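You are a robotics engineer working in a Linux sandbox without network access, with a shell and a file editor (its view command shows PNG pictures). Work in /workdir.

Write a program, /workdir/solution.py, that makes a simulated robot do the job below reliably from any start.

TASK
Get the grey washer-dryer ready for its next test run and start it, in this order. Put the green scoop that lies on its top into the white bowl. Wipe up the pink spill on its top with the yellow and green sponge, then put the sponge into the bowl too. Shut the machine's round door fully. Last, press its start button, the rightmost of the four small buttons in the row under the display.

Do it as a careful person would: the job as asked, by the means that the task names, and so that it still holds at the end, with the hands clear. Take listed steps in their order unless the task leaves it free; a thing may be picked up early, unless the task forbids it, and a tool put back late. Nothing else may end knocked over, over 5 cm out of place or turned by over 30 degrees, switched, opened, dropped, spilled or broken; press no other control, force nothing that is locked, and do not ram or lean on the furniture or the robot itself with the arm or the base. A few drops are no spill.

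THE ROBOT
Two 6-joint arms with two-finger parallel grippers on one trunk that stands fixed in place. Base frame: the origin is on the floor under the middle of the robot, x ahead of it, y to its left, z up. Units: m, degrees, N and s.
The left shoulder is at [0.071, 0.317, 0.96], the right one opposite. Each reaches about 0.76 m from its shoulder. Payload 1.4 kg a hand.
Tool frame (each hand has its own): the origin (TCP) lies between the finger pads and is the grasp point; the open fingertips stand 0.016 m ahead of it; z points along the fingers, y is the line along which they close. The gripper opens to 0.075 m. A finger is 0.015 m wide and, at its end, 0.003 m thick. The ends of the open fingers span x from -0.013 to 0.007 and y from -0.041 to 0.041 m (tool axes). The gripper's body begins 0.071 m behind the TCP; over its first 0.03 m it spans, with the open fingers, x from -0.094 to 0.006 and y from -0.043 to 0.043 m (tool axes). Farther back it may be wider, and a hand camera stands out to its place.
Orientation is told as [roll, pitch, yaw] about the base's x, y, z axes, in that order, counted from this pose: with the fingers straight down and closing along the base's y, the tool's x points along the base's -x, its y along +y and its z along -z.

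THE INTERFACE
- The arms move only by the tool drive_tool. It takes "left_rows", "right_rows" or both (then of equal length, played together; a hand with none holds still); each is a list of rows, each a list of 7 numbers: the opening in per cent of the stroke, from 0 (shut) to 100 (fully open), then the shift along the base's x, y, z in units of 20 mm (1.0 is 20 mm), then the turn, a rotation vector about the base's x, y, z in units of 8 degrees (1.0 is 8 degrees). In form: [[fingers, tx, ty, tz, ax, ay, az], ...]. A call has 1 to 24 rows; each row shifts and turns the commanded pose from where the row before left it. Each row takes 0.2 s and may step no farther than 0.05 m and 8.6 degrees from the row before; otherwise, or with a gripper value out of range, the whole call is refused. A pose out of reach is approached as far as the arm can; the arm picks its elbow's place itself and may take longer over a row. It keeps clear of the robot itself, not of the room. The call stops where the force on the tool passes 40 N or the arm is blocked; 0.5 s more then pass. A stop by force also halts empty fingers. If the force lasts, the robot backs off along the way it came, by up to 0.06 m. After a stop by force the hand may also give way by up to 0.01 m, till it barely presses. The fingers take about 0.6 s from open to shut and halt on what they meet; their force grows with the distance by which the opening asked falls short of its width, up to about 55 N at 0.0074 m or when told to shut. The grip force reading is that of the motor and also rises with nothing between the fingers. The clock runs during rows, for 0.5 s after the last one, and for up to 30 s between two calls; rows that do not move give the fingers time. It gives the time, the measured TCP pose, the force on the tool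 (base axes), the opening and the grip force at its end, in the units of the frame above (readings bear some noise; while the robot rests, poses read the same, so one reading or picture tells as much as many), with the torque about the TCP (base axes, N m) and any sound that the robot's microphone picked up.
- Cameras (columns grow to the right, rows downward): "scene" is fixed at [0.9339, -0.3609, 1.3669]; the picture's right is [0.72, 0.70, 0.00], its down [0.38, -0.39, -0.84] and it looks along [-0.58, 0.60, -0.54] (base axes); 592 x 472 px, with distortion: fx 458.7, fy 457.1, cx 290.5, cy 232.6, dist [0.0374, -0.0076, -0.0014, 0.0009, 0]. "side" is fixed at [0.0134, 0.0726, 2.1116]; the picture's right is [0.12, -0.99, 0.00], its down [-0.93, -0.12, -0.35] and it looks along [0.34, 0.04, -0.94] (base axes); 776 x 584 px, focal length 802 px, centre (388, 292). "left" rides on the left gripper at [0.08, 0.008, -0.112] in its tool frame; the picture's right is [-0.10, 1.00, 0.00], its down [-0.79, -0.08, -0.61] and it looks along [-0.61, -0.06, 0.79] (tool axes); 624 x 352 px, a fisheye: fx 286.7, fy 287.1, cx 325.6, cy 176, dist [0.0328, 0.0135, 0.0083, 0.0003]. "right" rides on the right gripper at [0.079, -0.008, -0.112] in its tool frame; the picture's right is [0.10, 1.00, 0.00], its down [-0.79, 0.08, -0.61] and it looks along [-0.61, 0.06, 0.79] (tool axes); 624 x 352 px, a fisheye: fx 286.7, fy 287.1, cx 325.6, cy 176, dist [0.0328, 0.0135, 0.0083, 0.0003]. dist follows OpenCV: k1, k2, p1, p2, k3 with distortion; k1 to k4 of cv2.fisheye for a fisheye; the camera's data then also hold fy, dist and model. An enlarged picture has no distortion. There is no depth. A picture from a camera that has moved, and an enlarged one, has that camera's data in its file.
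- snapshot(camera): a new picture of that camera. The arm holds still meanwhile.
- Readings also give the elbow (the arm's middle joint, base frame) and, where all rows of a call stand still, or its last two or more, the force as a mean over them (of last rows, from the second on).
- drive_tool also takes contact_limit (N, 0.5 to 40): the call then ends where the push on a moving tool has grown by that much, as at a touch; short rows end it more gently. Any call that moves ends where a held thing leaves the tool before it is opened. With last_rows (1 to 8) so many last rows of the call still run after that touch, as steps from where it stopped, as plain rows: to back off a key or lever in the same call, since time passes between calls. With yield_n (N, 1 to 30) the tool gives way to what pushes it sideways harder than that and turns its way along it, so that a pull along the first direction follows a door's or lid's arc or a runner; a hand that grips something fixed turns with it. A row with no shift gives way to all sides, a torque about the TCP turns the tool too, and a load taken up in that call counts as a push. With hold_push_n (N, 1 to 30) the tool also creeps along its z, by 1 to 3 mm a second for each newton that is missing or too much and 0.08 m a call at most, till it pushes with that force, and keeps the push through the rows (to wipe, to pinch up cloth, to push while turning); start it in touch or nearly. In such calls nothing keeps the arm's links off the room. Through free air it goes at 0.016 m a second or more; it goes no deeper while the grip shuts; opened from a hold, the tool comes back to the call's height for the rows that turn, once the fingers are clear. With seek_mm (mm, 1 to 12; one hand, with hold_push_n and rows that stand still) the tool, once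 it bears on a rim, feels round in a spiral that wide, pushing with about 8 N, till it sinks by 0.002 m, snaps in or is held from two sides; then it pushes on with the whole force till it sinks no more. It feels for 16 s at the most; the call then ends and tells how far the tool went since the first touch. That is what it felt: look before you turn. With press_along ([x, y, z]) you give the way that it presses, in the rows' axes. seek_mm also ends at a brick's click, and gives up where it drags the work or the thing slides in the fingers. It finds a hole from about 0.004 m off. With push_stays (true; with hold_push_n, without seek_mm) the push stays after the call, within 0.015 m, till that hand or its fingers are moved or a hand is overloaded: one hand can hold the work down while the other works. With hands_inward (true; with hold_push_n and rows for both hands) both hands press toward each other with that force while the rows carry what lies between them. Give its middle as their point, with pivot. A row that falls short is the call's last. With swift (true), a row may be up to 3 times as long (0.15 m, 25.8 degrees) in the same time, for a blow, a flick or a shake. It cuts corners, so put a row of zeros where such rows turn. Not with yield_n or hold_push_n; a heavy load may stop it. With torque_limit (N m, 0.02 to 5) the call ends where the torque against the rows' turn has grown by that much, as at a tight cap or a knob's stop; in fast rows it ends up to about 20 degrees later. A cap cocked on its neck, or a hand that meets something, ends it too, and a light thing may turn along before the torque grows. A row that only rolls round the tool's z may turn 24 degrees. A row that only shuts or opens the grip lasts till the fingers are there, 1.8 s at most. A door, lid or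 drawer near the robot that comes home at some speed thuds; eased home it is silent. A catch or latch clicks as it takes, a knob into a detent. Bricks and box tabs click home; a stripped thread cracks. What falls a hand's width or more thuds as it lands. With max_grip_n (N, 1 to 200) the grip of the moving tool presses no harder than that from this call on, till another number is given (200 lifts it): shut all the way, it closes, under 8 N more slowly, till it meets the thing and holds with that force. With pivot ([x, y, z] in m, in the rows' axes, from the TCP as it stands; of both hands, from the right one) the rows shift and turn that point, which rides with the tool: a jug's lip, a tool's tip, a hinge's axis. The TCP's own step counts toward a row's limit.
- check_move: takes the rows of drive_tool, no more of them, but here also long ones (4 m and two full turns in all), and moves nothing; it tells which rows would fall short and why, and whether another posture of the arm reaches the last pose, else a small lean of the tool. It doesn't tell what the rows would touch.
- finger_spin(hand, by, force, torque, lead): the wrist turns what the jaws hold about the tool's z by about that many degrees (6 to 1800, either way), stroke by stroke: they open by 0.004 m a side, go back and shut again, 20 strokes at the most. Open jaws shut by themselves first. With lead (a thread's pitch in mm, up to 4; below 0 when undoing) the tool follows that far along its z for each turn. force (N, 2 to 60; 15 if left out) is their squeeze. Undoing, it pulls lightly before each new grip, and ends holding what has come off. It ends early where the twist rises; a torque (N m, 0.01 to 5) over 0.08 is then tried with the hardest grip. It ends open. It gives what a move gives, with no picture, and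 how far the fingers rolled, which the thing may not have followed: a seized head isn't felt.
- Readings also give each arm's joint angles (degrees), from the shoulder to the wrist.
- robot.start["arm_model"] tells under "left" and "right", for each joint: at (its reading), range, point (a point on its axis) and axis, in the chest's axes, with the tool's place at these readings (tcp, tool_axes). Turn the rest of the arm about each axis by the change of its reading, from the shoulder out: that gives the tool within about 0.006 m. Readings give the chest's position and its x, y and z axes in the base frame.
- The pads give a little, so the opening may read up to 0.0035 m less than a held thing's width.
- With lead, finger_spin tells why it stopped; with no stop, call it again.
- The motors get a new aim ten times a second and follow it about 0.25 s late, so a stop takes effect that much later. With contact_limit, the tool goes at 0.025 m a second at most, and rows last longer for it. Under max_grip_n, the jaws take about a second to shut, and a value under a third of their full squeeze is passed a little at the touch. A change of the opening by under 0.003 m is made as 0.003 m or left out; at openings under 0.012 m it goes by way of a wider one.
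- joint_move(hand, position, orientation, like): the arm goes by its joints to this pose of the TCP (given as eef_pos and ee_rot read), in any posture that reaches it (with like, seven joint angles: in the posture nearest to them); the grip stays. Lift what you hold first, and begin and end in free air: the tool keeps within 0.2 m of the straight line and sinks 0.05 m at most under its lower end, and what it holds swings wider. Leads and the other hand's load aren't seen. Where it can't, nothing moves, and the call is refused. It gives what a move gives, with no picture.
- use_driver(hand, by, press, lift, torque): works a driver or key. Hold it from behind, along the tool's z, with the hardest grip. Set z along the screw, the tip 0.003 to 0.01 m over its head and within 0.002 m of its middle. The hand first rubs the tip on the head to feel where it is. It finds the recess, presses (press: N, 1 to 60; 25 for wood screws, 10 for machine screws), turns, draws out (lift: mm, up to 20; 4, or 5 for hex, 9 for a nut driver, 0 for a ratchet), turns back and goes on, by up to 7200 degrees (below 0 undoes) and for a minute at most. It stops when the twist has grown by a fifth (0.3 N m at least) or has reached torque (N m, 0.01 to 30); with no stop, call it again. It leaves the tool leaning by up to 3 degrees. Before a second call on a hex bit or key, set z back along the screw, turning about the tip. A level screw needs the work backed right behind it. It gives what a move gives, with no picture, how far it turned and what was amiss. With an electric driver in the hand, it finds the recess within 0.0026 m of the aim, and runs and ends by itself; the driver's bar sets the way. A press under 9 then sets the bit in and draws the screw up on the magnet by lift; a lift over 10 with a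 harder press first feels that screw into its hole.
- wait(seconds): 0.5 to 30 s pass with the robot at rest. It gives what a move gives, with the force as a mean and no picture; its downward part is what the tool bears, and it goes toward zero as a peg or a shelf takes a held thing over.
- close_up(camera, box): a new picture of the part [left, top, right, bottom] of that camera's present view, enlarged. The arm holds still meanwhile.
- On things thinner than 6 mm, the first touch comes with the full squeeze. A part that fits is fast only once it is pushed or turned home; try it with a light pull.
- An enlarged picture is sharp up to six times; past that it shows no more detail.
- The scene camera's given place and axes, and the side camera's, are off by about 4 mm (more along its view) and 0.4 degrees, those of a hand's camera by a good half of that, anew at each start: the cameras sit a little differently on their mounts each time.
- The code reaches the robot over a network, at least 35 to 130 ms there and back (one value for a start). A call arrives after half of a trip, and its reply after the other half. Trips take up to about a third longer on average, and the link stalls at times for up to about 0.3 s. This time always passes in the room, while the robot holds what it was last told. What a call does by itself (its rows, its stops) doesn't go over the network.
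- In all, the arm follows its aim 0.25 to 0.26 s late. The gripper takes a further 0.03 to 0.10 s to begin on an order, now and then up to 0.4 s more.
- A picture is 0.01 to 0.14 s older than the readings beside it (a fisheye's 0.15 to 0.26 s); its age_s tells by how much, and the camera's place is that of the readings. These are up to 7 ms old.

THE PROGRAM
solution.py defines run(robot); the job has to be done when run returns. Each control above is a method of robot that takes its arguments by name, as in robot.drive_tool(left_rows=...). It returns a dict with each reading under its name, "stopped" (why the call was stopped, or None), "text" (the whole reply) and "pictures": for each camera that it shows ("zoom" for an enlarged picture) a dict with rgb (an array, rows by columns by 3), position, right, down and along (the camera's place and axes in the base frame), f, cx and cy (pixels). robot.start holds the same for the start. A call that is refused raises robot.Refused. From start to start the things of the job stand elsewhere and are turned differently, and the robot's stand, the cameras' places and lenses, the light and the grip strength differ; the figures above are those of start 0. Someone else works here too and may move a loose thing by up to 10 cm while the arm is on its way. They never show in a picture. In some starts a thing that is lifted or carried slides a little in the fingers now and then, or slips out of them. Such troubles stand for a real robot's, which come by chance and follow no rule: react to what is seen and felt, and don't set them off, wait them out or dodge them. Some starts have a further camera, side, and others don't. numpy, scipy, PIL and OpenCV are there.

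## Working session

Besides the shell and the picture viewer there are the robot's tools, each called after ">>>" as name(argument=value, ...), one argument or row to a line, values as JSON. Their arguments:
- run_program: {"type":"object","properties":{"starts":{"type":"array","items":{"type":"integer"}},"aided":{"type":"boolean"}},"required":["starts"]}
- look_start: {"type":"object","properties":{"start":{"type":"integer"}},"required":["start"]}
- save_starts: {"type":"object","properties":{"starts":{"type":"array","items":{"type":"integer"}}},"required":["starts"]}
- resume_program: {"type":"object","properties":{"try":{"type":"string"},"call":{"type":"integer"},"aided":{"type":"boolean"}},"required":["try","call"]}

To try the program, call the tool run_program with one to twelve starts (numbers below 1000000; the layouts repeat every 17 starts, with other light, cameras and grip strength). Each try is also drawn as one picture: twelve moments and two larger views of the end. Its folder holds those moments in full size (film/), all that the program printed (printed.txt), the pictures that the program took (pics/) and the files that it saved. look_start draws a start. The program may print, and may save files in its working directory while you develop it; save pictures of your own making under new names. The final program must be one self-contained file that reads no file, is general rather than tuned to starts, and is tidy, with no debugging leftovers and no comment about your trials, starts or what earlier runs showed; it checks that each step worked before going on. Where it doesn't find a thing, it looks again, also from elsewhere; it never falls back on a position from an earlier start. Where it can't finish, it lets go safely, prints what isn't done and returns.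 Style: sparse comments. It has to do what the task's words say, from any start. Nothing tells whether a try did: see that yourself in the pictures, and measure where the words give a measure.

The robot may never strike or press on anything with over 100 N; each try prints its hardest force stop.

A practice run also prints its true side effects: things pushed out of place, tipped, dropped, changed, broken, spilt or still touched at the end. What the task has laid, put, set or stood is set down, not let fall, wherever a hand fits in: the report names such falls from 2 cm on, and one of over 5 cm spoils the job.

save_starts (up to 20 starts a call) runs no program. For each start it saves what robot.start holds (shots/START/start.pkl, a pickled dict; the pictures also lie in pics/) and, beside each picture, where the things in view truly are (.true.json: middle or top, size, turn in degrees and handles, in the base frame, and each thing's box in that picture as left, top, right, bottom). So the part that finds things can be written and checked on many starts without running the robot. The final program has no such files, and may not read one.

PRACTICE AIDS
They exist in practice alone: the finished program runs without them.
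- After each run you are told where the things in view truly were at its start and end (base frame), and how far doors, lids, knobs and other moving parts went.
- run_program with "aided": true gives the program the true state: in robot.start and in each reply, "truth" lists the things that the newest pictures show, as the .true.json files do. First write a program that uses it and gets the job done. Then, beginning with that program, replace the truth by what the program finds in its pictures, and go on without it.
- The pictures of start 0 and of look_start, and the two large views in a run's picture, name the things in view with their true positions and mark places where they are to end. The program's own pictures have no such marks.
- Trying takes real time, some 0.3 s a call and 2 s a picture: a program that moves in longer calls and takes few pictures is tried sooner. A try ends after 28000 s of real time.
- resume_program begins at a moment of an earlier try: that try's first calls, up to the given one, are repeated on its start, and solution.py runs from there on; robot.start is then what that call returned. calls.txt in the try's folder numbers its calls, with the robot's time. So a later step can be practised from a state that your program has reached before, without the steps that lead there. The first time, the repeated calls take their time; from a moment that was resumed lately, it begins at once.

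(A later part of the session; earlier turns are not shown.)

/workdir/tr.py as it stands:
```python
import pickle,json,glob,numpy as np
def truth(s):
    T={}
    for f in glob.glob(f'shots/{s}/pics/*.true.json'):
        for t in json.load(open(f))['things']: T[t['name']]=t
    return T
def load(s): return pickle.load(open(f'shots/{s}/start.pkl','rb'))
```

View /workdir/pics/m0.png

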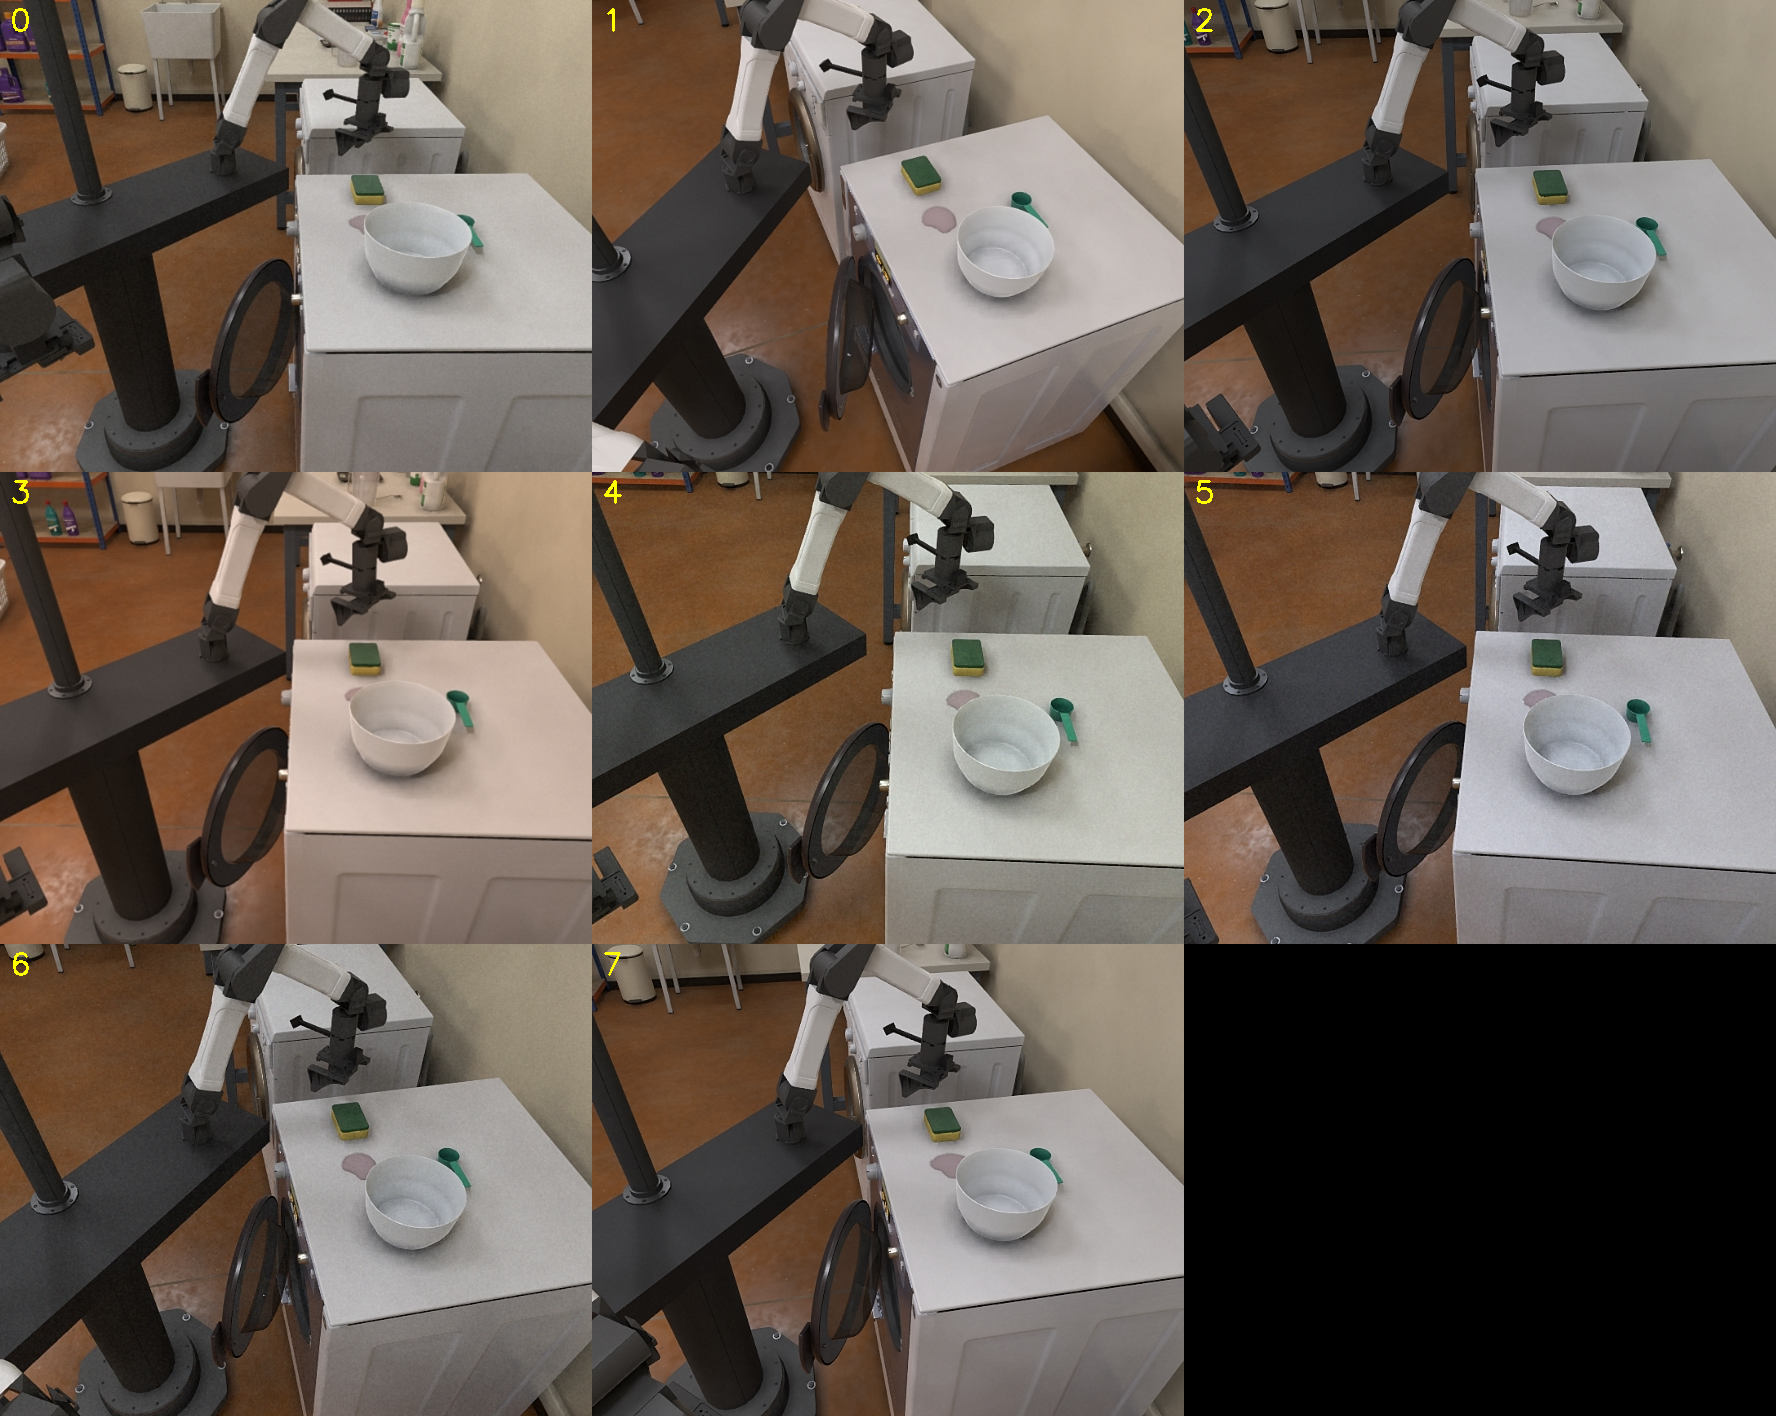

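View /workdir/pics/m1.png

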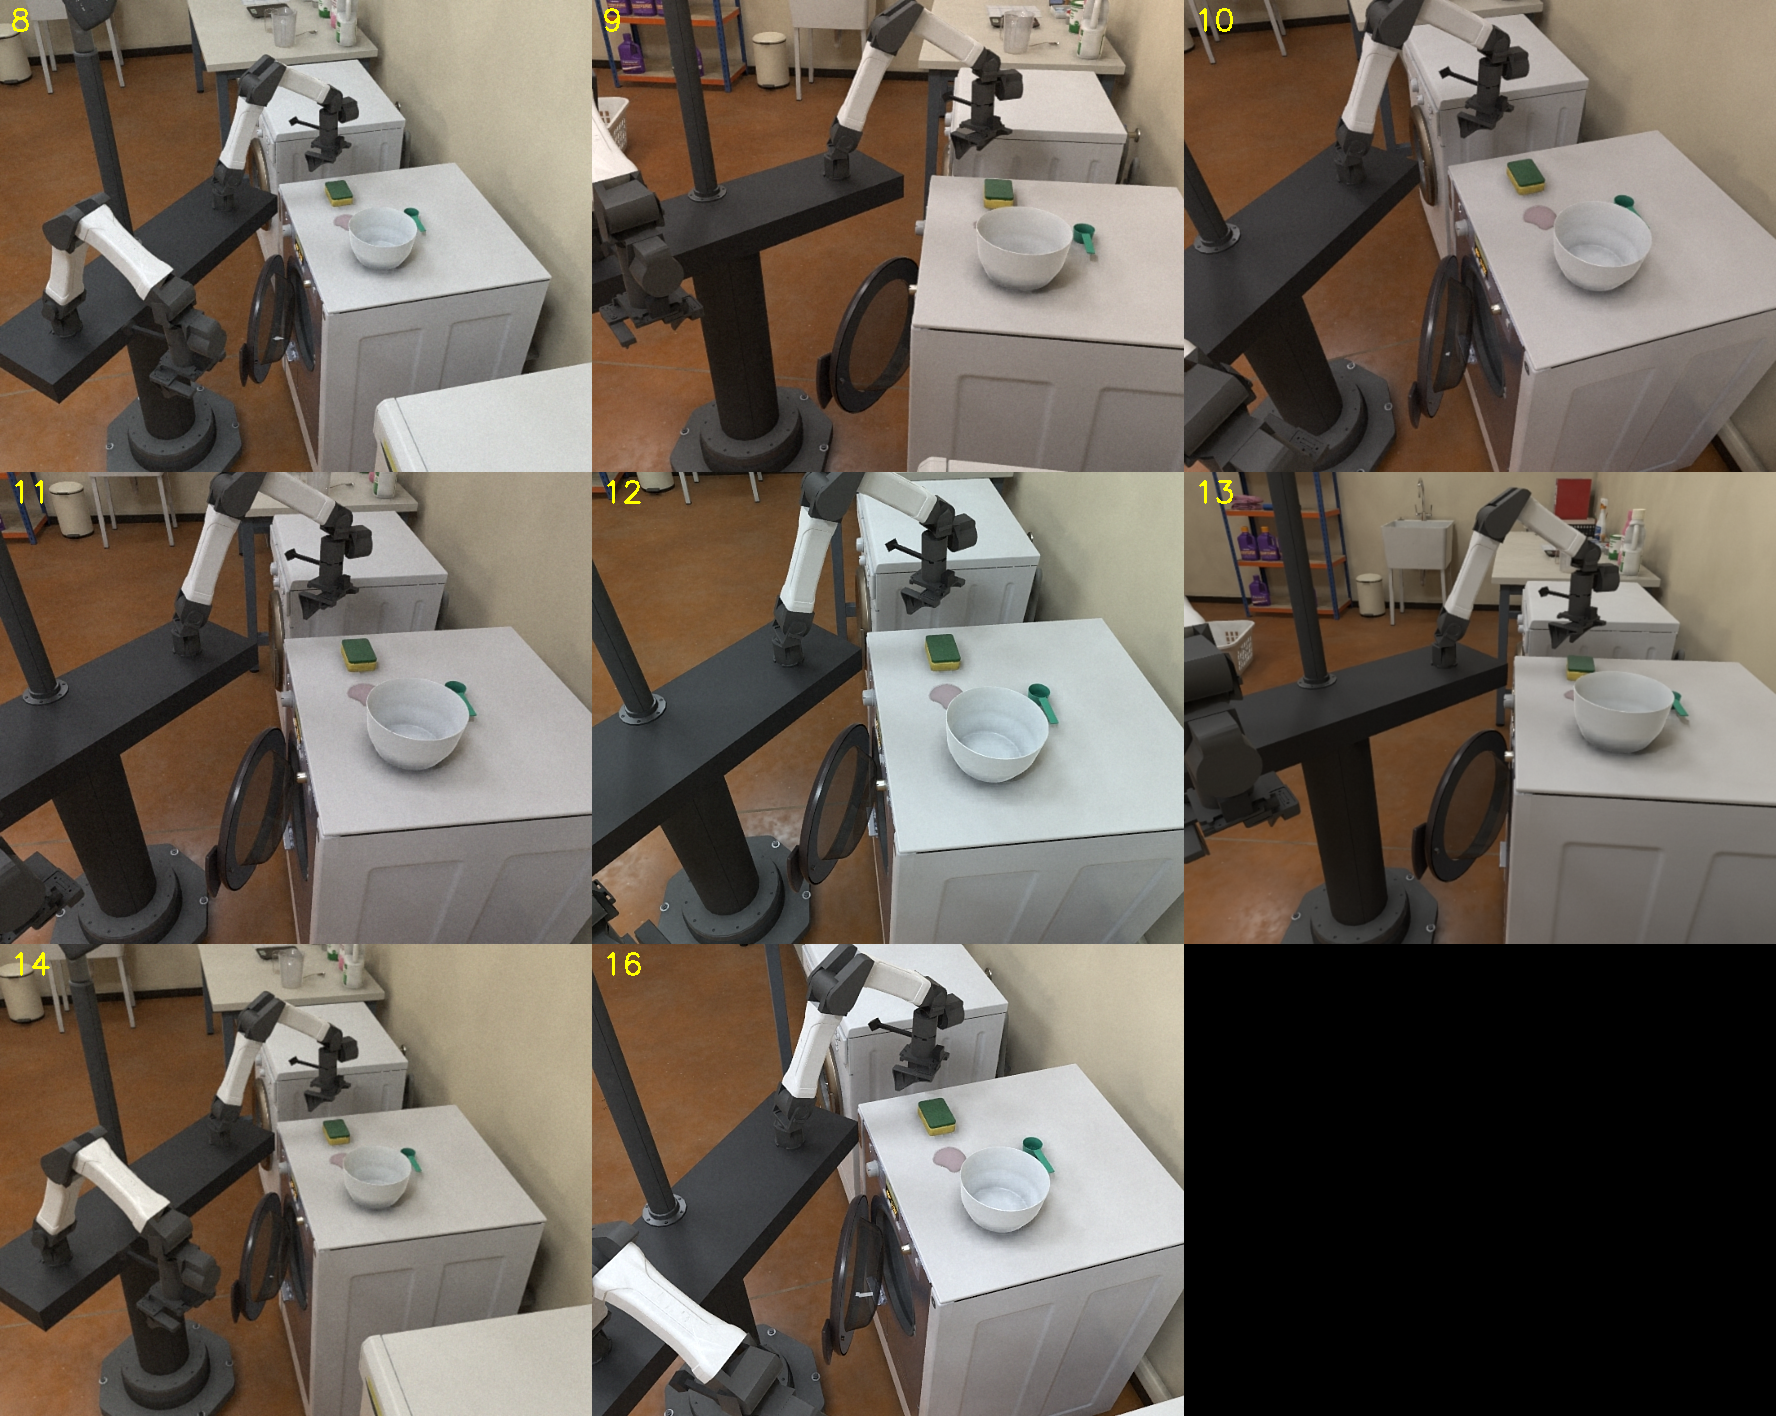

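>>> save_starts(
  starts=[17,18,19,20,21,32,49,100,101,102,103,104,105,1000,1001,1002,50000,50001,50002,900003],
)

```text
shots/17: start.pkl, pics/000_scene.true.json, pics/000_right.true.json, pics/000_left.true.json, pics/000_side.true.json
shots/18: start.pkl, pics/000_scene.true.json, pics/000_right.true.json, pics/000_left.true.json, pics/000_side.true.json
shots/19: start.pkl, pics/000_scene.true.json, pics/000_right.true.json, pics/000_left.true.json, pics/000_side.true.json
shots/20: start.pkl, pics/000_scene.true.json, pics/000_right.true.json, pics/000_left.true.json, pics/000_side.true.json
shots/21: start.pkl, pics/000_scene.true.json, pics/000_right.true.json, pics/000_left.true.json, pics/000_side.true.json
shots/32: start.pkl, pics/000_scene.true.json, pics/000_right.true.json, pics/000_left.true.json, pics/000_side.true.json
shots/49: start.pkl, pics/000_scene.true.json, pics/000_right.true.json, pics/000_left.true.json, pics/000_side.true.json
shots/100: start.pkl, pics/000_scene.true.json, pics/000_right.true.json, pics/000_left.true.json, pics/000_side.true.json
shots/101: start.pkl, pics/000_scene.true.json, pics/000_right.true.json, pics/000_left.true.json, pics/000_side.true.json
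shots/102: start.pkl, pics/000_scene.true.json, pics/000_right.true.json, pics/000_left.true.json, pics/000_side.true.json
shots/103: start.pkl, pics/000_scene.true.json, pics/000_right.true.json, pics/000_left.true.json, pics/000_side.true.json
shots/104: start.pkl, pics/000_scene.true.json, pics/000_right.true.json, pics/000_left.true.json, pics/000_side.true.json
shots/105: start.pkl, pics/000_scene.true.json, pics/000_right.true.json, pics/000_left.true.json, pics/000_side.true.json
shots/1000: start.pkl, pics/000_scene.true.json, pics/000_right.true.json, pics/000_left.true.json, pics/000_side.true.json
shots/1001: start.pkl, pics/000_scene.true.json, pics/000_right.true.json, pics/000_left.true.json, pics/000_side.true.json
shots/1002: start.pkl, pics/000_scene.true.json, pics/000_right.true.json, pics/000_left.true.json, pics/000_side.true.json
shots/50000: start.pkl, pics/000_scene.true.json, pics/000_right.true.json, pics/000_left.true.json, pics/000_side.true.json
shots/50001: start.pkl, pics/000_scene.true.json, pics/000_right.true.json, pics/000_left.true.json, pics/000_side.true.json
shots/50002: start.pkl, pics/000_scene.true.json, pics/000_right.true.json, pics/000_left.true.json, pics/000_side.true.json
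shots/900003: start.pkl, pics/000_scene.true.json, pics/000_right.true.json, pics/000_left.true.json, pics/000_side.true.json
```

```bash
cd /workdir; python3 -c "
from tr import *
import cv2,os
ims=[]
for s in sorted(map(int,os.listdir('shots'))):
    if not os.path.exists(f'shots/{s}/start.pkl'): continue
    d=load(s);T=truth(s)
    p=d['pictures'].get('side')
    print(s,s%17,list(d['pictures']),p and (p['position'],p['along'],p['f'],p['rgb'].shape),d['pictures']['scene']['position'],T['sponge']['centre'],T['powder scoop']['yaw'])
    if p and s<17:
      im=cv2.resize(p['rgb'],(500,376),interpolation=cv2.INTER_AREA); cv2.putText(im,str(s),(10,30),0,1,(255,255,0),2); ims.append(im)
cv2.imwrite(f'pics/m0.png',np.vstack([np.hstack(ims[i*4:i*4+4]) for i in range(4)])[...,::-1])
"
```

```text
0 0 ['scene', 'right', 'left', 'side'] (array([0.0134, 0.0726, 2.1116]), array([ 0.3443,  0.0432, -0.9379]), 802.3, (584, 776, 3)) [ 0.9339 -0.3609  1.3669] [0.393, 0.457, 0.868] -45.0
1 1 ['scene', 'right', 'left', 'side'] (array([-0.0226, -0.0828,  2.1019]), array([ 0.3214,  0.2726, -0.9069]), 668.8, (584, 776, 3)) [ 0.6828 -0.3188  1.626 ] [0.429, 0.492, 0.868] -45.0
2 2 ['scene', 'right', 'left', 'side'] (array([-0.0079,  0.1888,  2.1496]), array([ 0.3447, -0.0193, -0.9385]), 802.3, (584, 776, 3)) [ 0.88   -0.2938  1.5301] [0.393, 0.528, 0.868] -45.0
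3 3 ['scene', 'right', 'left', 'side'] (array([0.5145, 0.1493, 1.8109]), array([-0.1974,  0.1884, -0.9621]), 670.9, (584, 776, 3)) [ 0.917  -0.2621  1.4694] [0.322, 0.528, 0.868] -45.0
4 4 ['scene', 'right', 'left', 'side'] (array([ 0.1011, -0.0337,  1.7757]), array([ 0.3714,  0.2366, -0.8978]), 493.8, (584, 776, 3)) [ 0.9155 -0.2067  1.5655] [0.393, 0.528, 0.868] -45.0
5 5 ['scene', 'right', 'left', 'side'] (array([0.2799, 0.3089, 1.8196]), array([ 0.1132, -0.0705, -0.9911]), 608.3, (584, 776, 3)) [ 0.8819 -0.176   1.5599] [0.322, 0.528, 0.868] -45.0
6 6 ['scene', 'right', 'left', 'side'] (array([0.0147, 0.0565, 1.7531]), array([ 0.4855,  0.1452, -0.8621]), 607.7, (584, 776, 3)) [ 0.7101 -0.2826  1.6042] [0.322, 0.528, 0.868] -45.0
7 7 ['scene', 'right', 'left', 'side'] (array([0.5043, 0.1988, 1.8104]), array([-0.1356, -0.0042, -0.9908]), 588.1, (584, 776, 3)) [ 0.7646 -0.3398  1.5289] [0.322, 0.528, 0.868] -45.0
8 8 ['scene', 'right', 'left', 'side'] (array([0.3893, 0.0931, 1.8189]), array([-0.0646,  0.2441, -0.9676]), 651.4, (584, 776, 3)) [ 1.0736 -0.9112  1.9274] [0.322, 0.528, 0.868] -45.0
9 9 ['scene', 'right', 'left', 'side'] (array([ 0.0662, -0.0192,  2.1521]), array([ 0.3045,  0.1489, -0.9408]), 730.1, (584, 776, 3)) [ 1.2634 -0.4922  1.5569] [0.393, 0.528, 0.868] -45.0
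10 10 ['scene', 'right', 'left', 'side'] (array([0.1336, 0.1434, 1.8144]), array([ 0.3641,  0.0156, -0.9312]), 650.1, (584, 776, 3)) [ 0.7577 -0.365   1.5577] [0.429, 0.492, 0.868] -45.0
11 11 ['scene', 'right', 'left', 'side'] (array([-0.0416,  0.1964,  2.1365]), array([ 0.3722, -0.0256, -0.9278]), 802.3, (584, 776, 3)) [ 0.8678 -0.3377  1.5006] [0.393, 0.528, 0.868] -45.0
12 12 ['scene', 'right', 'left', 'side'] (array([0.2351, 0.1253, 1.8248]), array([ 0.1791,  0.076 , -0.9809]), 522.6, (584, 776, 3)) [ 0.776  -0.2621  1.5838] [0.322, 0.528, 0.868] -45.0
13 13 ['scene', 'right', 'left', 'side'] (array([0.0269, 0.1128, 2.1379]), array([ 0.2862,  0.0426, -0.9572]), 802.3, (584, 776, 3)) [ 0.9608 -0.3681  1.3208] [0.321, 0.529, 0.868] -45.0
14 14 ['scene', 'right', 'left', 'side'] (array([0.2635, 0.3305, 1.8144]), array([ 0.1298, -0.0863, -0.9878]), 616.2, (584, 776, 3)) [ 1.1328 -0.8947  1.9019] [0.322, 0.528, 0.868] -45.0
16 16 ['scene', 'right', 'left', 'side'] (array([0.5102, 0.1633, 1.8057]), array([-0.1499,  0.0939, -0.9842]), 597.2, (584, 776, 3)) [ 0.7573 -0.5368  1.8571] [0.322, 0.528, 0.868] -45.0
17 0 ['scene', 'right', 'left', 'side'] (array([ 0.0615, -0.1561,  2.081 ]), array([ 0.3083,  0.2851, -0.9075]), 723.2, (584, 776, 3)) [ 1.5815 -1.2315  2.0035] [0.393, 0.457, 0.868] -45.0
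18 1 ['scene', 'right', 'left', 'side'] (array([0.0622, 0.0696, 2.1564]), array([ 0.3229,  0.0589, -0.9446]), 802.3, (584, 776, 3)) [ 0.8993 -0.3218  1.4968] [0.429, 0.492, 0.868] -45.0
19 2 ['scene', 'right', 'left', 'side'] (array([0.5719, 0.1992, 1.8386]), array([-1.575e-01, -8.000e-04, -9.875e-01]), 604.7, (584, 776, 3)) [ 1.0073 -0.3584  1.8887] [0.393, 0.528, 0.868] -45.0
20 3 ['scene', 'right', 'left', 'side'] (array([-0.034 ,  0.1454,  1.7573]), array([ 0.46  ,  0.0391, -0.8871]), 613.0, (584, 776, 3)) [ 0.9958 -0.4448  1.7994] [0.322, 0.528, 0.868] -45.0
21 4 ['scene', 'right', 'left', 'side'] (array([-0.0441,  0.0093,  2.1189]), array([ 0.4005,  0.1227, -0.9081]), 802.3, (584, 776, 3)) [ 0.2222 -0.3833  1.6197] [0.393, 0.528, 0.868] -45.0
32 15 ['scene', 'right', 'left', 'side'] (array([0.1539, 0.157 , 1.8245]), array([ 0.3139,  0.0284, -0.949 ]), 622.5, (584, 776, 3)) [ 1.084  -0.8665  2.01  ] [0.393, 0.528, 0.868] -45.0
49 15 ['scene', 'right', 'left', 'side'] (array([0.0989, 0.1589, 2.1704]), array([ 0.2639,  0.005 , -0.9645]), 802.3, (584, 776, 3)) [ 0.9445 -0.182   1.5586] [0.393, 0.528, 0.868] -45.0
100 15 ['scene', 'right', 'left', 'side'] (array([ 0.0777, -0.019 ,  1.7687]), array([ 0.4269,  0.2182, -0.8776]), 554.5, (584, 776, 3)) [ 0.6228 -0.3342  1.6317] [0.393, 0.528, 0.868] -45.0
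101 16 ['scene', 'right', 'left', 'side'] (array([-0.02  ,  0.0891,  1.7393]), array([ 0.5179,  0.1079, -0.8486]), 603.7, (584, 776, 3)) [ 0.6977 -0.3257  1.5756] [0.322, 0.528, 0.868] -45.0
102 0 ['scene', 'right', 'left', 'side'] (array([ 0.0553, -0.0435,  2.1076]), array([ 0.328 ,  0.1524, -0.9323]), 753.1, (584, 776, 3)) [ 1.0216 -0.4594  1.7687] [0.393, 0.457, 0.868] -45.0
103 1 ['scene', 'right', 'left', 'side'] (array([0.0388, 0.0429, 1.7711]), array([ 0.4602,  0.1139, -0.8805]), 572.6, (584, 776, 3)) [ 0.9798 -0.6238  1.6938] [0.429, 0.492, 0.868] -45.0
104 2 ['scene', 'right', 'left', 'side'] (array([0.1053, 0.0466, 2.1681]), array([ 0.2747,  0.0962, -0.9567]), 781.2, (584, 776, 3)) [ 0.7223 -0.3075  1.621 ] [0.393, 0.528, 0.868] -45.0
105 3 ['scene', 'right', 'left', 'side'] (array([1.1730e-01, 1.4000e-03, 1.7807e+00]), array([ 0.3283,  0.2044, -0.9222]), 510.3, (584, 776, 3)) [ 0.8766 -0.4292  1.3372] [0.322, 0.528, 0.868] -45.0
1000 14 ['scene', 'right', 'left', 'side'] (array([-0.0141,  0.1269,  1.757 ]), array([ 0.4435,  0.0597, -0.8943]), 608.4, (584, 776, 3)) [ 0.7758 -0.2211  1.6086] [0.322, 0.528, 0.868] -45.0
1001 15 ['scene', 'right', 'left', 'side'] (array([-1.5000e-03,  1.4100e-01,  1.7723e+00]), array([ 0.4823,  0.0362, -0.8753]), 631.1, (584, 776, 3)) [ 0.3083 -0.4192  1.5999] [0.393, 0.528, 0.868] -45.0
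1002 16 ['scene', 'right', 'left', 'side'] (array([6.4500e-02, 4.0000e-04, 1.7556e+00]), array([ 0.4405,  0.2165, -0.8712]), 630.4, (584, 776, 3)) [ 1.187  -0.9078  1.8452] [0.322, 0.528, 0.868] -45.0
50000 3 ['scene', 'right', 'left', 'side'] (array([-0.0316,  0.1333,  2.1265]), array([ 0.3291,  0.0262, -0.9439]), 802.3, (584, 776, 3)) [ 0.7668 -0.2033  1.6229] [0.322, 0.528, 0.868] -45.0
50001 4 ['scene', 'right', 'left', 'side'] (array([0.0826, 0.0898, 1.799 ]), array([ 0.3939,  0.094 , -0.9143]), 582.1, (584, 776, 3)) [ 0.7672 -0.3121  1.5874] [0.393, 0.528, 0.868] -45.0
50002 5 ['scene', 'right', 'left', 'side'] (array([-0.0468,  0.0833,  2.1129]), array([ 0.3989,  0.073 , -0.9141]), 802.3, (584, 776, 3)) [ 0.5072 -0.3631  1.6198] [0.322, 0.528, 0.868] -45.0
900003 6 ['scene', 'right', 'left', 'side'] (array([-0.0102,  0.111 ,  1.7508]), array([ 0.4438,  0.0764, -0.8928]), 602.0, (584, 776, 3)) [ 0.7763 -0.3027  1.553 ] [0.321, 0.528, 0.868] -45.0
```

View /workdir/pics/m0.png

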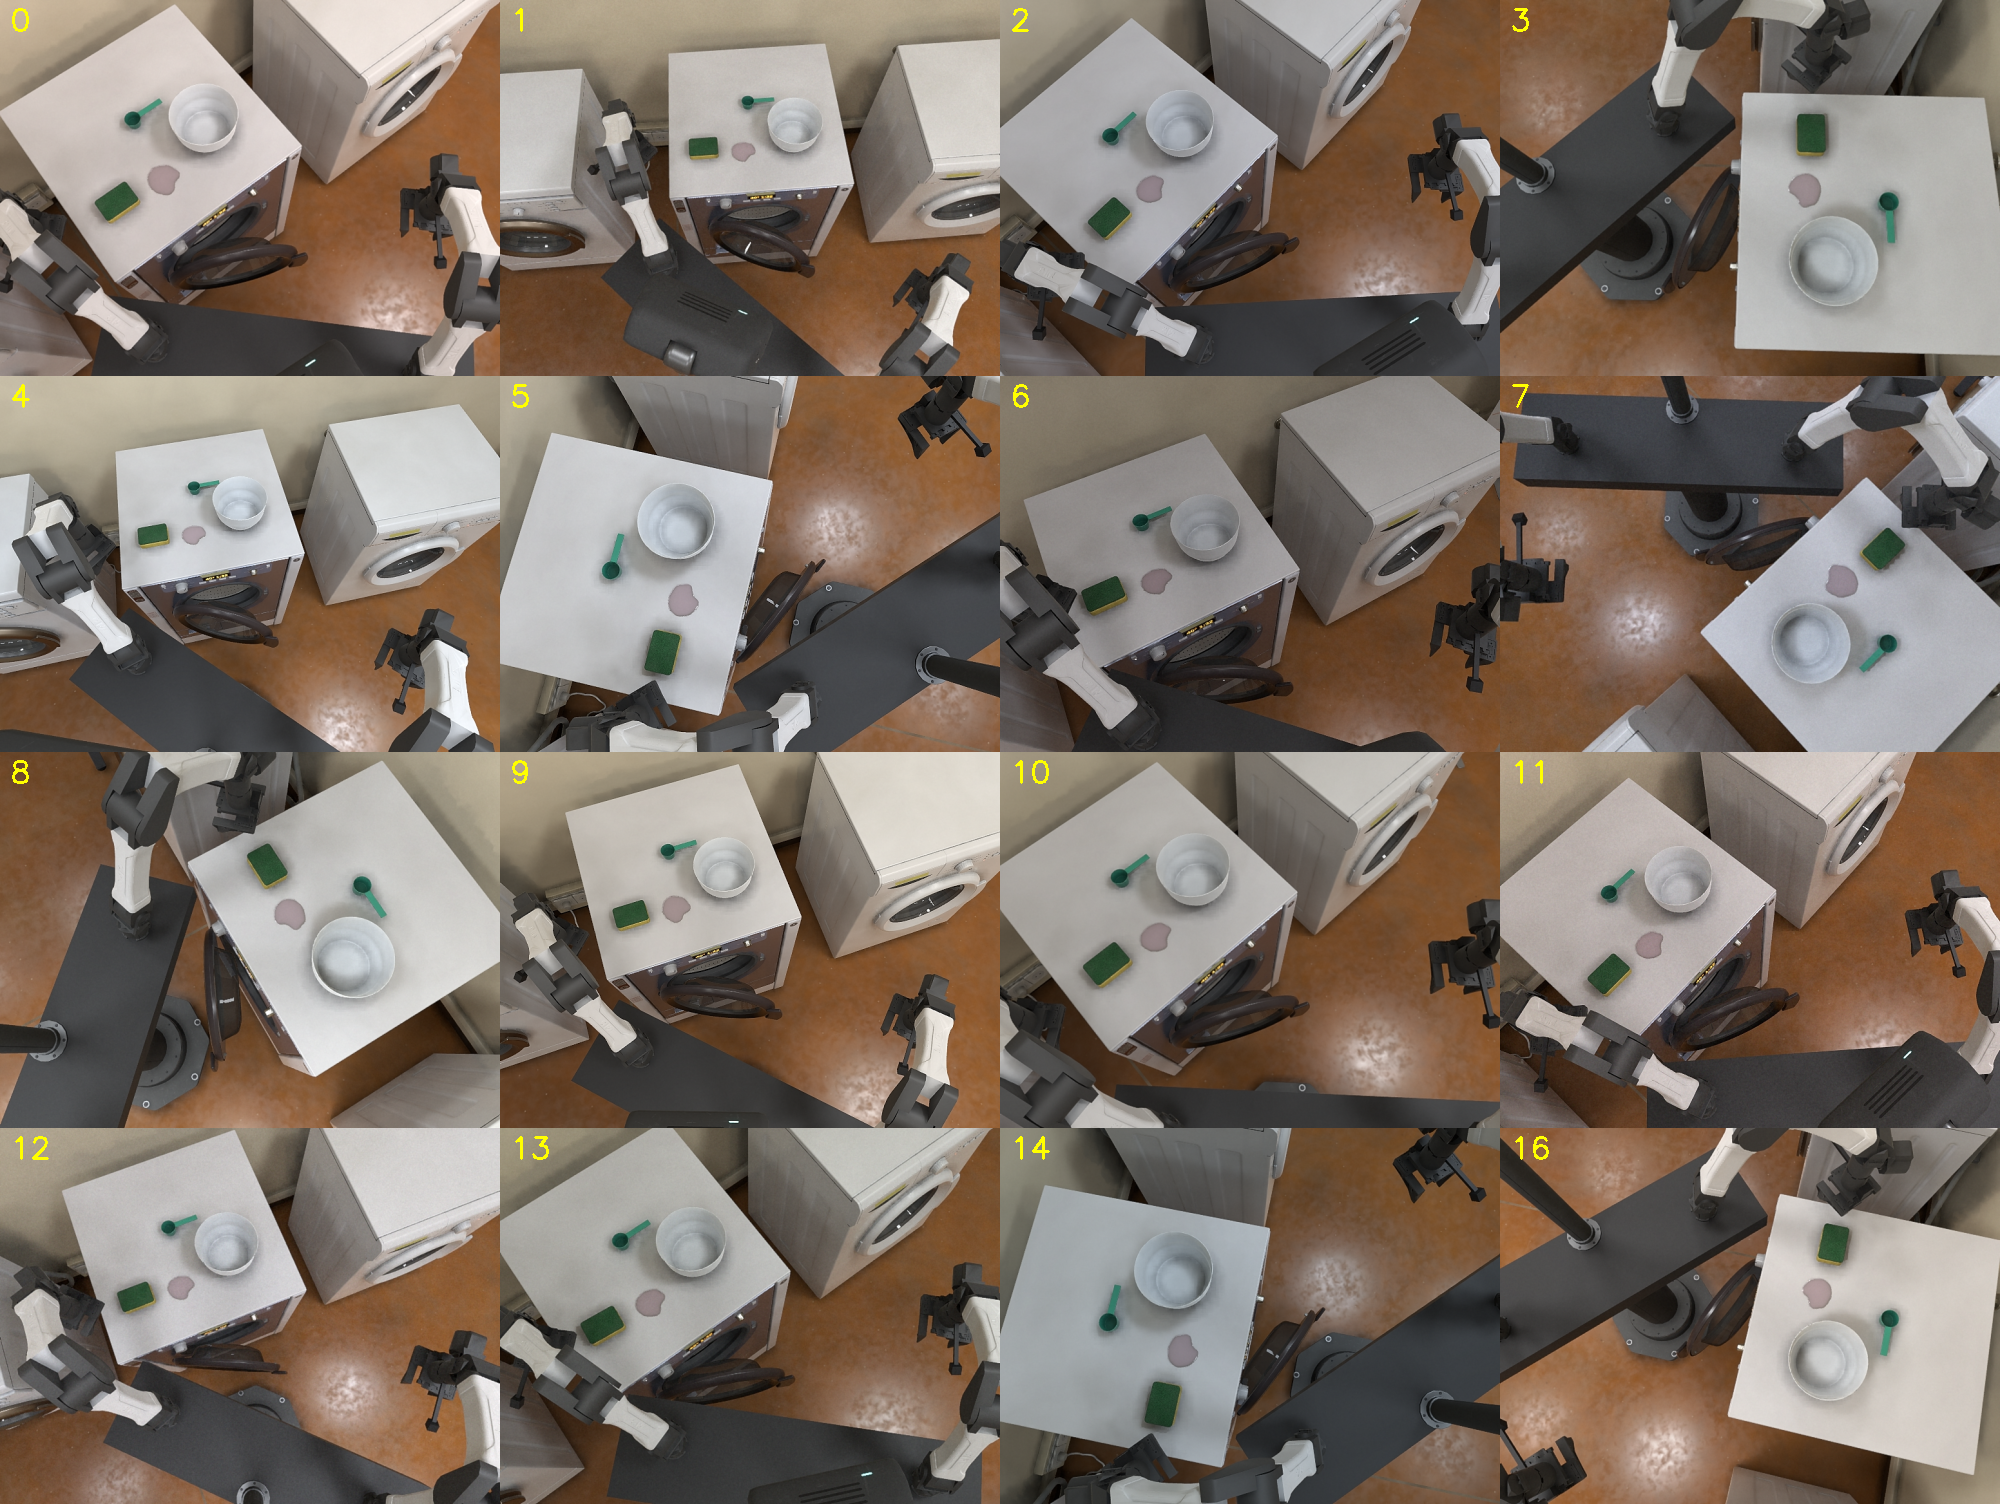

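```bash
cd /workdir; mkdir -p dev; cat > dev/log.py <<'E'

import pickle as _pk
class Logged:
    def __init__(s, r):
        s.r = r; s.start = r.start; s.Refused = r.Refused; s.log = [('start', {}, r.start)]
    def __getattr__(s, n):
        f = getattr(s.r, n)
        def g(**k):
            o = f(**k); s.log.append((n, k, o)); return o
        return g
    def dump(s):
        _pk.dump(s.log, open('log.pkl', 'wb'))
_run = run
def run(robot):
    L = Logged(robot)
    try: _run(L)
    finally: L.dump()
E
cat > dev/ex1.py <<'E'
import numpy as np, os, time
from scipy.spatial.transform import Rotation as Rot
D0=np.diag([-1.,1,-1])
def R_of(rpy): return Rot.from_euler('xyz',rpy,degrees=True).as_matrix()@D0
def run(robot):
    print(os.getcwd(), os.listdir('.'), [a for a in dir(robot.r) if a[0]!='_'])
    st=robot.start
    cmd={h:[np.array(st[h+'_eef_pos']),R_of(st[h+'_ee_rot'])] for h in('left','right')}
    def mv(h,p,rpy,g=100,**k):
        p=np.array(p,float);R=R_of(rpy)
        d=p-cmd[h][0]; rv=Rot.from_matrix(R@cmd[h][1].T).as_rotvec(degrees=True)
        n=int(max(np.linalg.norm(d)/0.03,np.linalg.norm(rv)/7))+1
        r=robot.drive_tool(**{h+'_rows':[[g,*(d/n/0.02),*(rv/n/8)]]*n},**k)
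        cmd[h]=[p,R]
        print(h,p,rpy,'->',r[h+'_eef_pos'],r[h+'_ee_rot'],r[h+'_contact_force'],r[h+'_joint angles'],r['stopped'],r['time'],list(r['pictures']))
        return r
    t=time.time()
    r=mv('right',[0.39,-0.3,0.95],[0,0,0]); print(r['text'],time.time()-t, [k for k in r])
    mv('right',[0.39,-0.3,0.95],[0,0,0])
    mv('right',[0.39,-0.3,0.95],[0,0,0])
    mv('left',[0.25,0.55,1.05],[0,0,0])
    mv('left',[0.40,0.40,1.05],[0,0,0]); robot.snapshot(camera='left')
    mv('left',[0.40,0.40,1.10],[0,20,0]); robot.snapshot(camera='left')
    mv('right',[0.33,-0.1,0.85],[0,-60,45],g=0); robot.snapshot(camera='right')
    mv('right',[0.32,0.06,0.80],[0,-60,45],g=0); robot.snapshot(camera='right')
    mv('right',[0.40,0.14,0.79],[0,-60,45],g=0); robot.snapshot(camera='right')
    robot.snapshot(camera='scene');robot.snapshot(camera='side')
    r=robot.close_up(camera='scene',box=[100,180,340,370]); print({k:(v if k!='rgb' else v.shape) for k,v in r['pictures']['zoom'].items()}); print(r['text']); print(r.get('truth'))
    print(robot.check_move(right_rows=[[0,10,10,0,0,0,0]]))
E
cat dev/ex1.py dev/log.py > solution.py
```

```text
(no output)
```

>>> run_program(
  starts=[0],
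  aided=true,
)

```text
start 0: the program ran to its end; ended at 14 s after 18 calls; force stops 0; side effects: sponge was laid on the spill, not wiped over it; picture: runs/003_start0/film.png
truly, at the start (base frame, m): powder scoop middle [0.651, 0.439, 0.866], turned -45.0 degrees; weighing bowl middle [0.626, 0.266, 0.902], turned -45.0 degrees; sponge middle [0.393, 0.457, 0.868]; grey washer-dryer door middle [0.338, 0.157, 0.552], turned to 25.0 degrees (shut 0.0, open 135.0); grey washer-dryer start button middle [0.44, 0.178, 0.784], slid to -0.0 (shut 0.0, open 0.002); grey washer-dryer power button middle [0.28, 0.338, 0.817], slid to -0.0 (shut 0.0, open 0.002); grey washer-dryer program dial middle [0.312, 0.292, 0.797], turned to 45.0 degrees (shut 0.0, open 315.0); grey washer-dryer delay button middle [0.367, 0.25, 0.784], slid to -0.0 (shut 0.0, open 0.002); grey washer-dryer drum light button middle [0.527, 0.091, 0.814], slid to -0.0 (shut 0.0, open 0.002); grey washer-dryer rinse plus button middle [0.392, 0.226, 0.784], slid to -0.0 (shut 0.0, open 0.002); masking tape strip middle [0.401, 0.219, 0.831], turned -45.0 degrees; grey washer-dryer spin dial middle [0.486, 0.121, 0.796], turned to 30.0 degrees (shut -90.0, open 90.0); slim washer temperature dial middle [-0.149, 0.81, 0.762], turned to 30.0 degrees (shut -90.0, open 90.0)
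truly, at the end (base frame, m): powder scoop middle [0.651, 0.439, 0.866], turned -45.0 degrees; weighing bowl middle [0.626, 0.266, 0.902], turned -45.0 degrees; sponge middle [0.393, 0.457, 0.868]; grey washer-dryer door middle [0.338, 0.157, 0.552], turned to 25.0 degrees (shut 0.0, open 135.0); grey washer-dryer start button middle [0.44, 0.178, 0.784], slid to -0.0 (shut 0.0, open 0.002); grey washer-dryer prewash button middle [0.416, 0.202, 0.784], slid to -0.0 (shut 0.0, open 0.002); masking tape strip middle [0.401, 0.219, 0.831], turned -45.0 degrees; grey washer-dryer rinse plus button middle [0.392, 0.226, 0.784], slid to -0.0 (shut 0.0, open 0.002); grey washer-dryer spin dial middle [0.486, 0.121, 0.796], turned to 30.0 degrees (shut -90.0, open 90.0); grey washer-dryer delay button middle [0.367, 0.25, 0.784], slid to -0.0 (shut 0.0, open 0.002); grey washer-dryer drum light button middle [0.527, 0.091, 0.814], slid to -0.0 (shut 0.0, open 0.002); grey washer-dryer program dial middle [0.312, 0.292, 0.797], turned to 45.0 degrees (shut 0.0, open 315.0); grey washer-dryer power button middle [0.28, 0.338, 0.817], slid to -0.0 (shut 0.0, open 0.002)
truly, parts that move: grey washer-dryer door turns from 0 (shut) to 135 (open) degrees: 25 at the start, 25 to 25 on the way, 25 at the end; grey washer-dryer start button slides from 0 (shut) to 2 (open) mm: -0 at the start, -0 to -0 on the way, -0 at the end; grey washer-dryer power button slides from 0 (shut) to 2 (open) mm: -0 at the start, -0 to -0 on the way, -0 at the end; grey washer-dryer program dial turns from 0 (shut) to 315 (open) degrees: 45 at the start, 45 to 45 on the way, 45 at the end; grey washer-dryer delay button slides from 0 (shut) to 2 (open) mm: -0 at the start, -0 to -0 on the way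, -0 at the end; grey washer-dryer drum light button slides from 0 (shut) to 2 (open) mm: -0 at the start, -0 to -0 on the way, -0 at the end; grey washer-dryer rinse plus button slides from 0 (shut) to 2 (open) mm: -0 at the start, -0 to -0 on the way, -0 at the end; grey washer-dryer spin dial turns from -90 (shut) to 90 (open) degrees: 30 at the start, 30 to 30 on the way, 30 at the end
, 0.439, 0.866], 'size': [0.114, 0.042, 0.028], 'yaw': -45.0, 'tilt': 0, 'foot_top_z': [0.852, 0.88], 'handles': [[0.672, 0.418, 0.878]]}, {'name': 'weighing bowl', 'centre': [0.626, 0.266, 0.902], 'size': [0.176, 0.172, 0.1], 'yaw': -45.0, 'tilt': 0, 'foot_top_z': [0.852, 0.952]}, {'name': 'sponge', 'centre': [0.393, 0.457, 0.868], 'corners': [[0.446, 0.446, 0.855], [0.383, 0.51, 0.855], [0.34, 0.467, 0.855], [0.404, 0.404, 0.881]], 'top_z': 0.884}, {'name': 'grey washer-dryer door', 'centre': [0.338, 0.157, 0.552], 'handles': [[0.38, -0.052, 0.552]], 'moves': 'turns', 'axis': [0.0, 0.0, -1.0], 'pivot': [0.254, 0.347, 0.552], 'now': 25.0, 'shut_open': [0.0, 135.0]}, {'name': 'grey washer-dryer start button', 'centre': [0.44, 0.178, 0.784], 'handles': [[0.438, 0.177, 0.784]], 'moves': 'slides', 'axis': [0.71, 0.71, 0.0], 'now': -0.0, 'shut_open': [0.0, 0.002]}, {'name': 'grey washer-dryer prewash button', 'centre': [0.416, 0.202, 0.784], 'handles': [[0.414, 0.201, 0.784]], 'moves': 'slides', 'axis': [0.71, 0.71, 0.0], 'now': -0.0, 'shut_open': [0.0, 0.002]}, {'name': 'masking tape strip', 'centre': [0.401, 0.219, 0.831], 'size': [0.092, 0.021, 0.001], 'yaw': -45.0, 'tilt': 90, 'foot_top_z': [0.821, 0.842]}, {'name': 'grey washer-dryer rinse plus button', 'centre': [0.392, 0.226, 0.784], 'handles': [[0.39, 0.225, 0.784]], 'moves': 'slides', 'axis': [0.71, 0.71, 0.0], 'now': -0.0, 'shut_open':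 [0.0, 0.002]}, {'name': 'grey washer-dryer spin dial', 'centre': [0.486, 0.121, 0.796], 'handles': [[0.485, 0.12, 0.796]], 'moves': 'turns', 'axis': [0.71, 0.71, 0.0], 'pivot': [0.493, 0.128, 0.796], 'now': 30.0, 'shut_open': [-90.0, 90.0]}, {'name': 'grey washer-dryer delay button', 'centre': [0.367, 0.25, 0.784], 'handles': [[0.366, 0.249, 0.784]], 'moves': 'slides', 'axis': [0.71, 0.71, 0.0], 'now': -0.0, 'shut_open': [0.0, 0.002]}, {'name': 'grey washer-dryer drum light button', 'centre': [0.527, 0.091, 0.814], 'handles': [[0.525, 0.09, 0.814]], 'moves': 'slides', 'axis': [0.71, 0.71, 0.0], 'now': -0.0, 'shut_open': [0.0, 0.002]}, {'name': 'grey washer-dryer program dial', 'centre': [0.312, 0.292, 0.797], 'handles': [[0.31, 0.29, 0.797]], 'moves': 'turns', 'axis': [0.71, 0.71, 0.0], 'pivot': [0.32, 0.301, 0.797], 'now': 45.0, 'shut_open': [0.0, 315.0]}, {'name': 'grey washer-dryer power button', 'centre': [0.28, 0.338, 0.817], 'handles': [[0.279, 0.337, 0.817]], 'moves': 'slides', 'axis': [0.71, 0.71, 0.0], 'now': -0.0, 'shut_open': [0.0, 0.002]}], 'pictures': {}}
```

```bash
cd /workdir/runs/003_start0; ls . pics film; cut -c1-420 printed.txt | head -70; head -5 calls.txt | cut -c1-200
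```

```text
.:
calls.txt
film
film.png
log.pkl
pics
printed.txt
solution.py

film:
00_0s.png
01_0s.png
02_6s.png
03_6s.png
04_6s.png
05_12s.png
06_12s.png
07_13s.png
08_13s.png
09_13s.png
10_14s.png
11_14s.png

pics:
000_left.json
000_left.png
000_right.json
000_right.png
000_scene.json
000_scene.png
000_side.json
000_side.png
007_left.json
007_left.png
009_left.json
009_left.png
011_right.json
011_right.png
014_right.json
014_right.png
016_right.json
016_right.png
017_scene.json
017_scene.png
018_side.json
018_side.png
019_zoom.json
019_zoom.png
/workdir/runs/003_start0 ['.link', 'solution.py', 'printed.txt', 'pics'] ['Refused', 'start']
right [ 0.39 -0.3   0.95] [0, 0, 0] -> [0.39, -0.2984, 0.9439] [0.2, 0.9, 0.4] [-0.2, 0.1, -1.4] [0.2, 23.7, 0.0, 84.2, 73.0, 89.8, -0.2] None 1.2 []
time: 1.2
left_eef_pos: [0.2224, 0.6089, 0.8874]
left_ee_rot: [0.2, 0.1, 0.2]
left_contact_force: [-0.2, 0.5, -0.5]
left_ft_torque: [-0.01, -0.02, 0.03]
left_width: 0.075
left_finger_force: 0.1
left_joint angles: [-56.2, 24.5, 0.0, 96.0, 59.4, 90.2, -56.0]
left_elbow: [0.132, 0.408, 1.2002]
right_eef_pos: [0.39, -0.2984, 0.9439]
right_ee_rot: [0.2, 0.9, 0.4]
right_contact_force: [-0.2, 0.1, -1.4]
right_ft_torque: [0.01, -0.03, 0.0]
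right_width: 0.075
right_finger_force: 0.1
right_joint angles: [0.2, 23.7, 0.0, 84.2, 73.0, 89.8, -0.2]
right_elbow: [0.186, -0.3, 1.202]
right joints allow a turn about the tool's z of: [120.0, -120.0]
chest position: [0.0001, 0.0, 0.9602]
chest axes: [[1.0, 0.0, 0.0], [0.0, 1.0, 0.0], [0.0, 0.0, 1.0]] 1.8475980758666992 ['stopped', 'text', 'time', 'left_eef_pos', 'left_ee_rot', 'left_contact_force', 'left_ft_torque', 'left_width', 'left_finger_force', 'left_joint angles', 'left_elbow', 'right_eef_pos', 'right_ee_rot', 'right_contact_force', 'right_ft_torque', 'right_width', 'right_finger_force', 'right_joint angles', 'right_elbow', "right joints allow
right [ 0.39 -0.3   0.95] [0, 0, 0] -> [0.39, -0.2983, 0.9439] [0.3, 0.9, 0.4] [0.9, 1.0, -1.1] [0.2, 23.7, 0.0, 84.2, 73.0, 89.8, -0.2] None 2.0 []
right [ 0.39 -0.3   0.95] [0, 0, 0] -> [0.39, -0.2983, 0.944] [0.2, 0.9, 0.4] [0.5, 0.6, -1.7] [0.2, 23.7, 0.0, 84.2, 73.0, 89.8, -0.2] None 2.8 []
left [0.25 0.55 1.05] [0, 0, 0] -> [0.2431, 0.5593, 1.018] [-0.4, 0.5, 0.0] [-0.5, 0.1, -2.3] [-48.8, 17.5, 0.0, 75.7, 87.4, 90.1, -48.8] None 4.5 []
left [0.4  0.4  1.05] [0, 0, 0] -> [0.3233, 0.4775, 1.0229] [0.3, -0.9, -0.2] [-2.7, -0.5, -1.7] [-30.1, 18.7, 0.0, 72.8, 87.6, 89.8, -30.3] None 6.1 []
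left [0.4 0.4 1.1] [0, 20, 0] -> [0.3233, 0.4776, 1.0229] [0.3, -0.9, -0.2] [-4.0, -2.3, -2.0] [-30.1, 18.7, 0.0, 72.8, 87.6, 89.8, -30.3] None 7.0 []
right [ 0.33 -0.1   0.85] [0, -60, 45] -> [0.3287, -0.0987, 0.8503] [1.0, -60.2, 43.9] [0.4, -0.5, 3.6] [32.0, 0.1, 0.0, 162.4, -42.0, 78.7, -6.0] None 9.9 []
right [0.32 0.06 0.8 ] [0, -60, 45] -> [0.3192, 0.0602, 0.8047] [0.1, -60.7, 45.0] [-1.1, -3.5, 3.8] [57.7, 29.6, 0.0, 138.9, -48.6, 101.0, 6.3] None 11.7 []
right [0.4  0.14 0.79] [0, -60, 45] -> [0.3971, 0.1412, 0.7956] [0.7, -60.8, 43.9] [-3.3, -5.0, 3.3] [54.9, 45.2, 0.0, 108.8, -34.4, 98.9, 5.4] None 13.2 []
{'position': array([ 0.9339, -0.3609,  1.3669]), 'right': array([0.7177, 0.6964, 0.    ]), 'down': array([ 0.3792, -0.3909, -0.8387]), 'along': array([-0.584 ,  0.6019, -0.5446]), 'f': 1136.0, 'cx': 469.4, 'cy': 132.9, 'age_s': 0.041, 'rgb': (476, 592, 3)}
2.48 times; it has an f, cx and cy of its own
[{'name': 'powder scoop', 'centre': [0.651, 0.439, 0.866], 'size': [0.114, 0.042, 0.028], 'yaw': -45.0, 'tilt': 0, 'foot_top_z': [0.852, 0.88], 'handles': [[0.672, 0.418, 0.878]]}, {'name': 'weighing bowl', 'centre': [0.626, 0.266, 0.902], 'size': [0.176, 0.172, 0.1], 'yaw': -45.0, 'tilt': 0, 'foot_top_z': [0.852, 0.952]}, {'name': 'sponge', 'centre': [0.393, 0.457, 0.868], 'corners': [[0.446, 0.446, 0.855], [0.383, 
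{'stopped': None, 'text': 'right hand would fall short: row 1 (row 1: the arm is stretched; short by 0.116 m and 0.0 degrees; no clear posture reaches the last pose from here)', 'right hand would fall short': 'row 1 (row 1: the arm is stretched; short by 0.116 m and 0.0 degrees; no clear posture reaches the last pose from here)', 'truth': [{'name': 'powder scoop', 'centre': [0.651, 0.439, 0.866], 'size': [0.114, 0.04
1 1.2 s drive_tool
2 2.0 s drive_tool
3 2.8 s drive_tool
4 4.5 s drive_tool
5 6.1 s drive_tool
```

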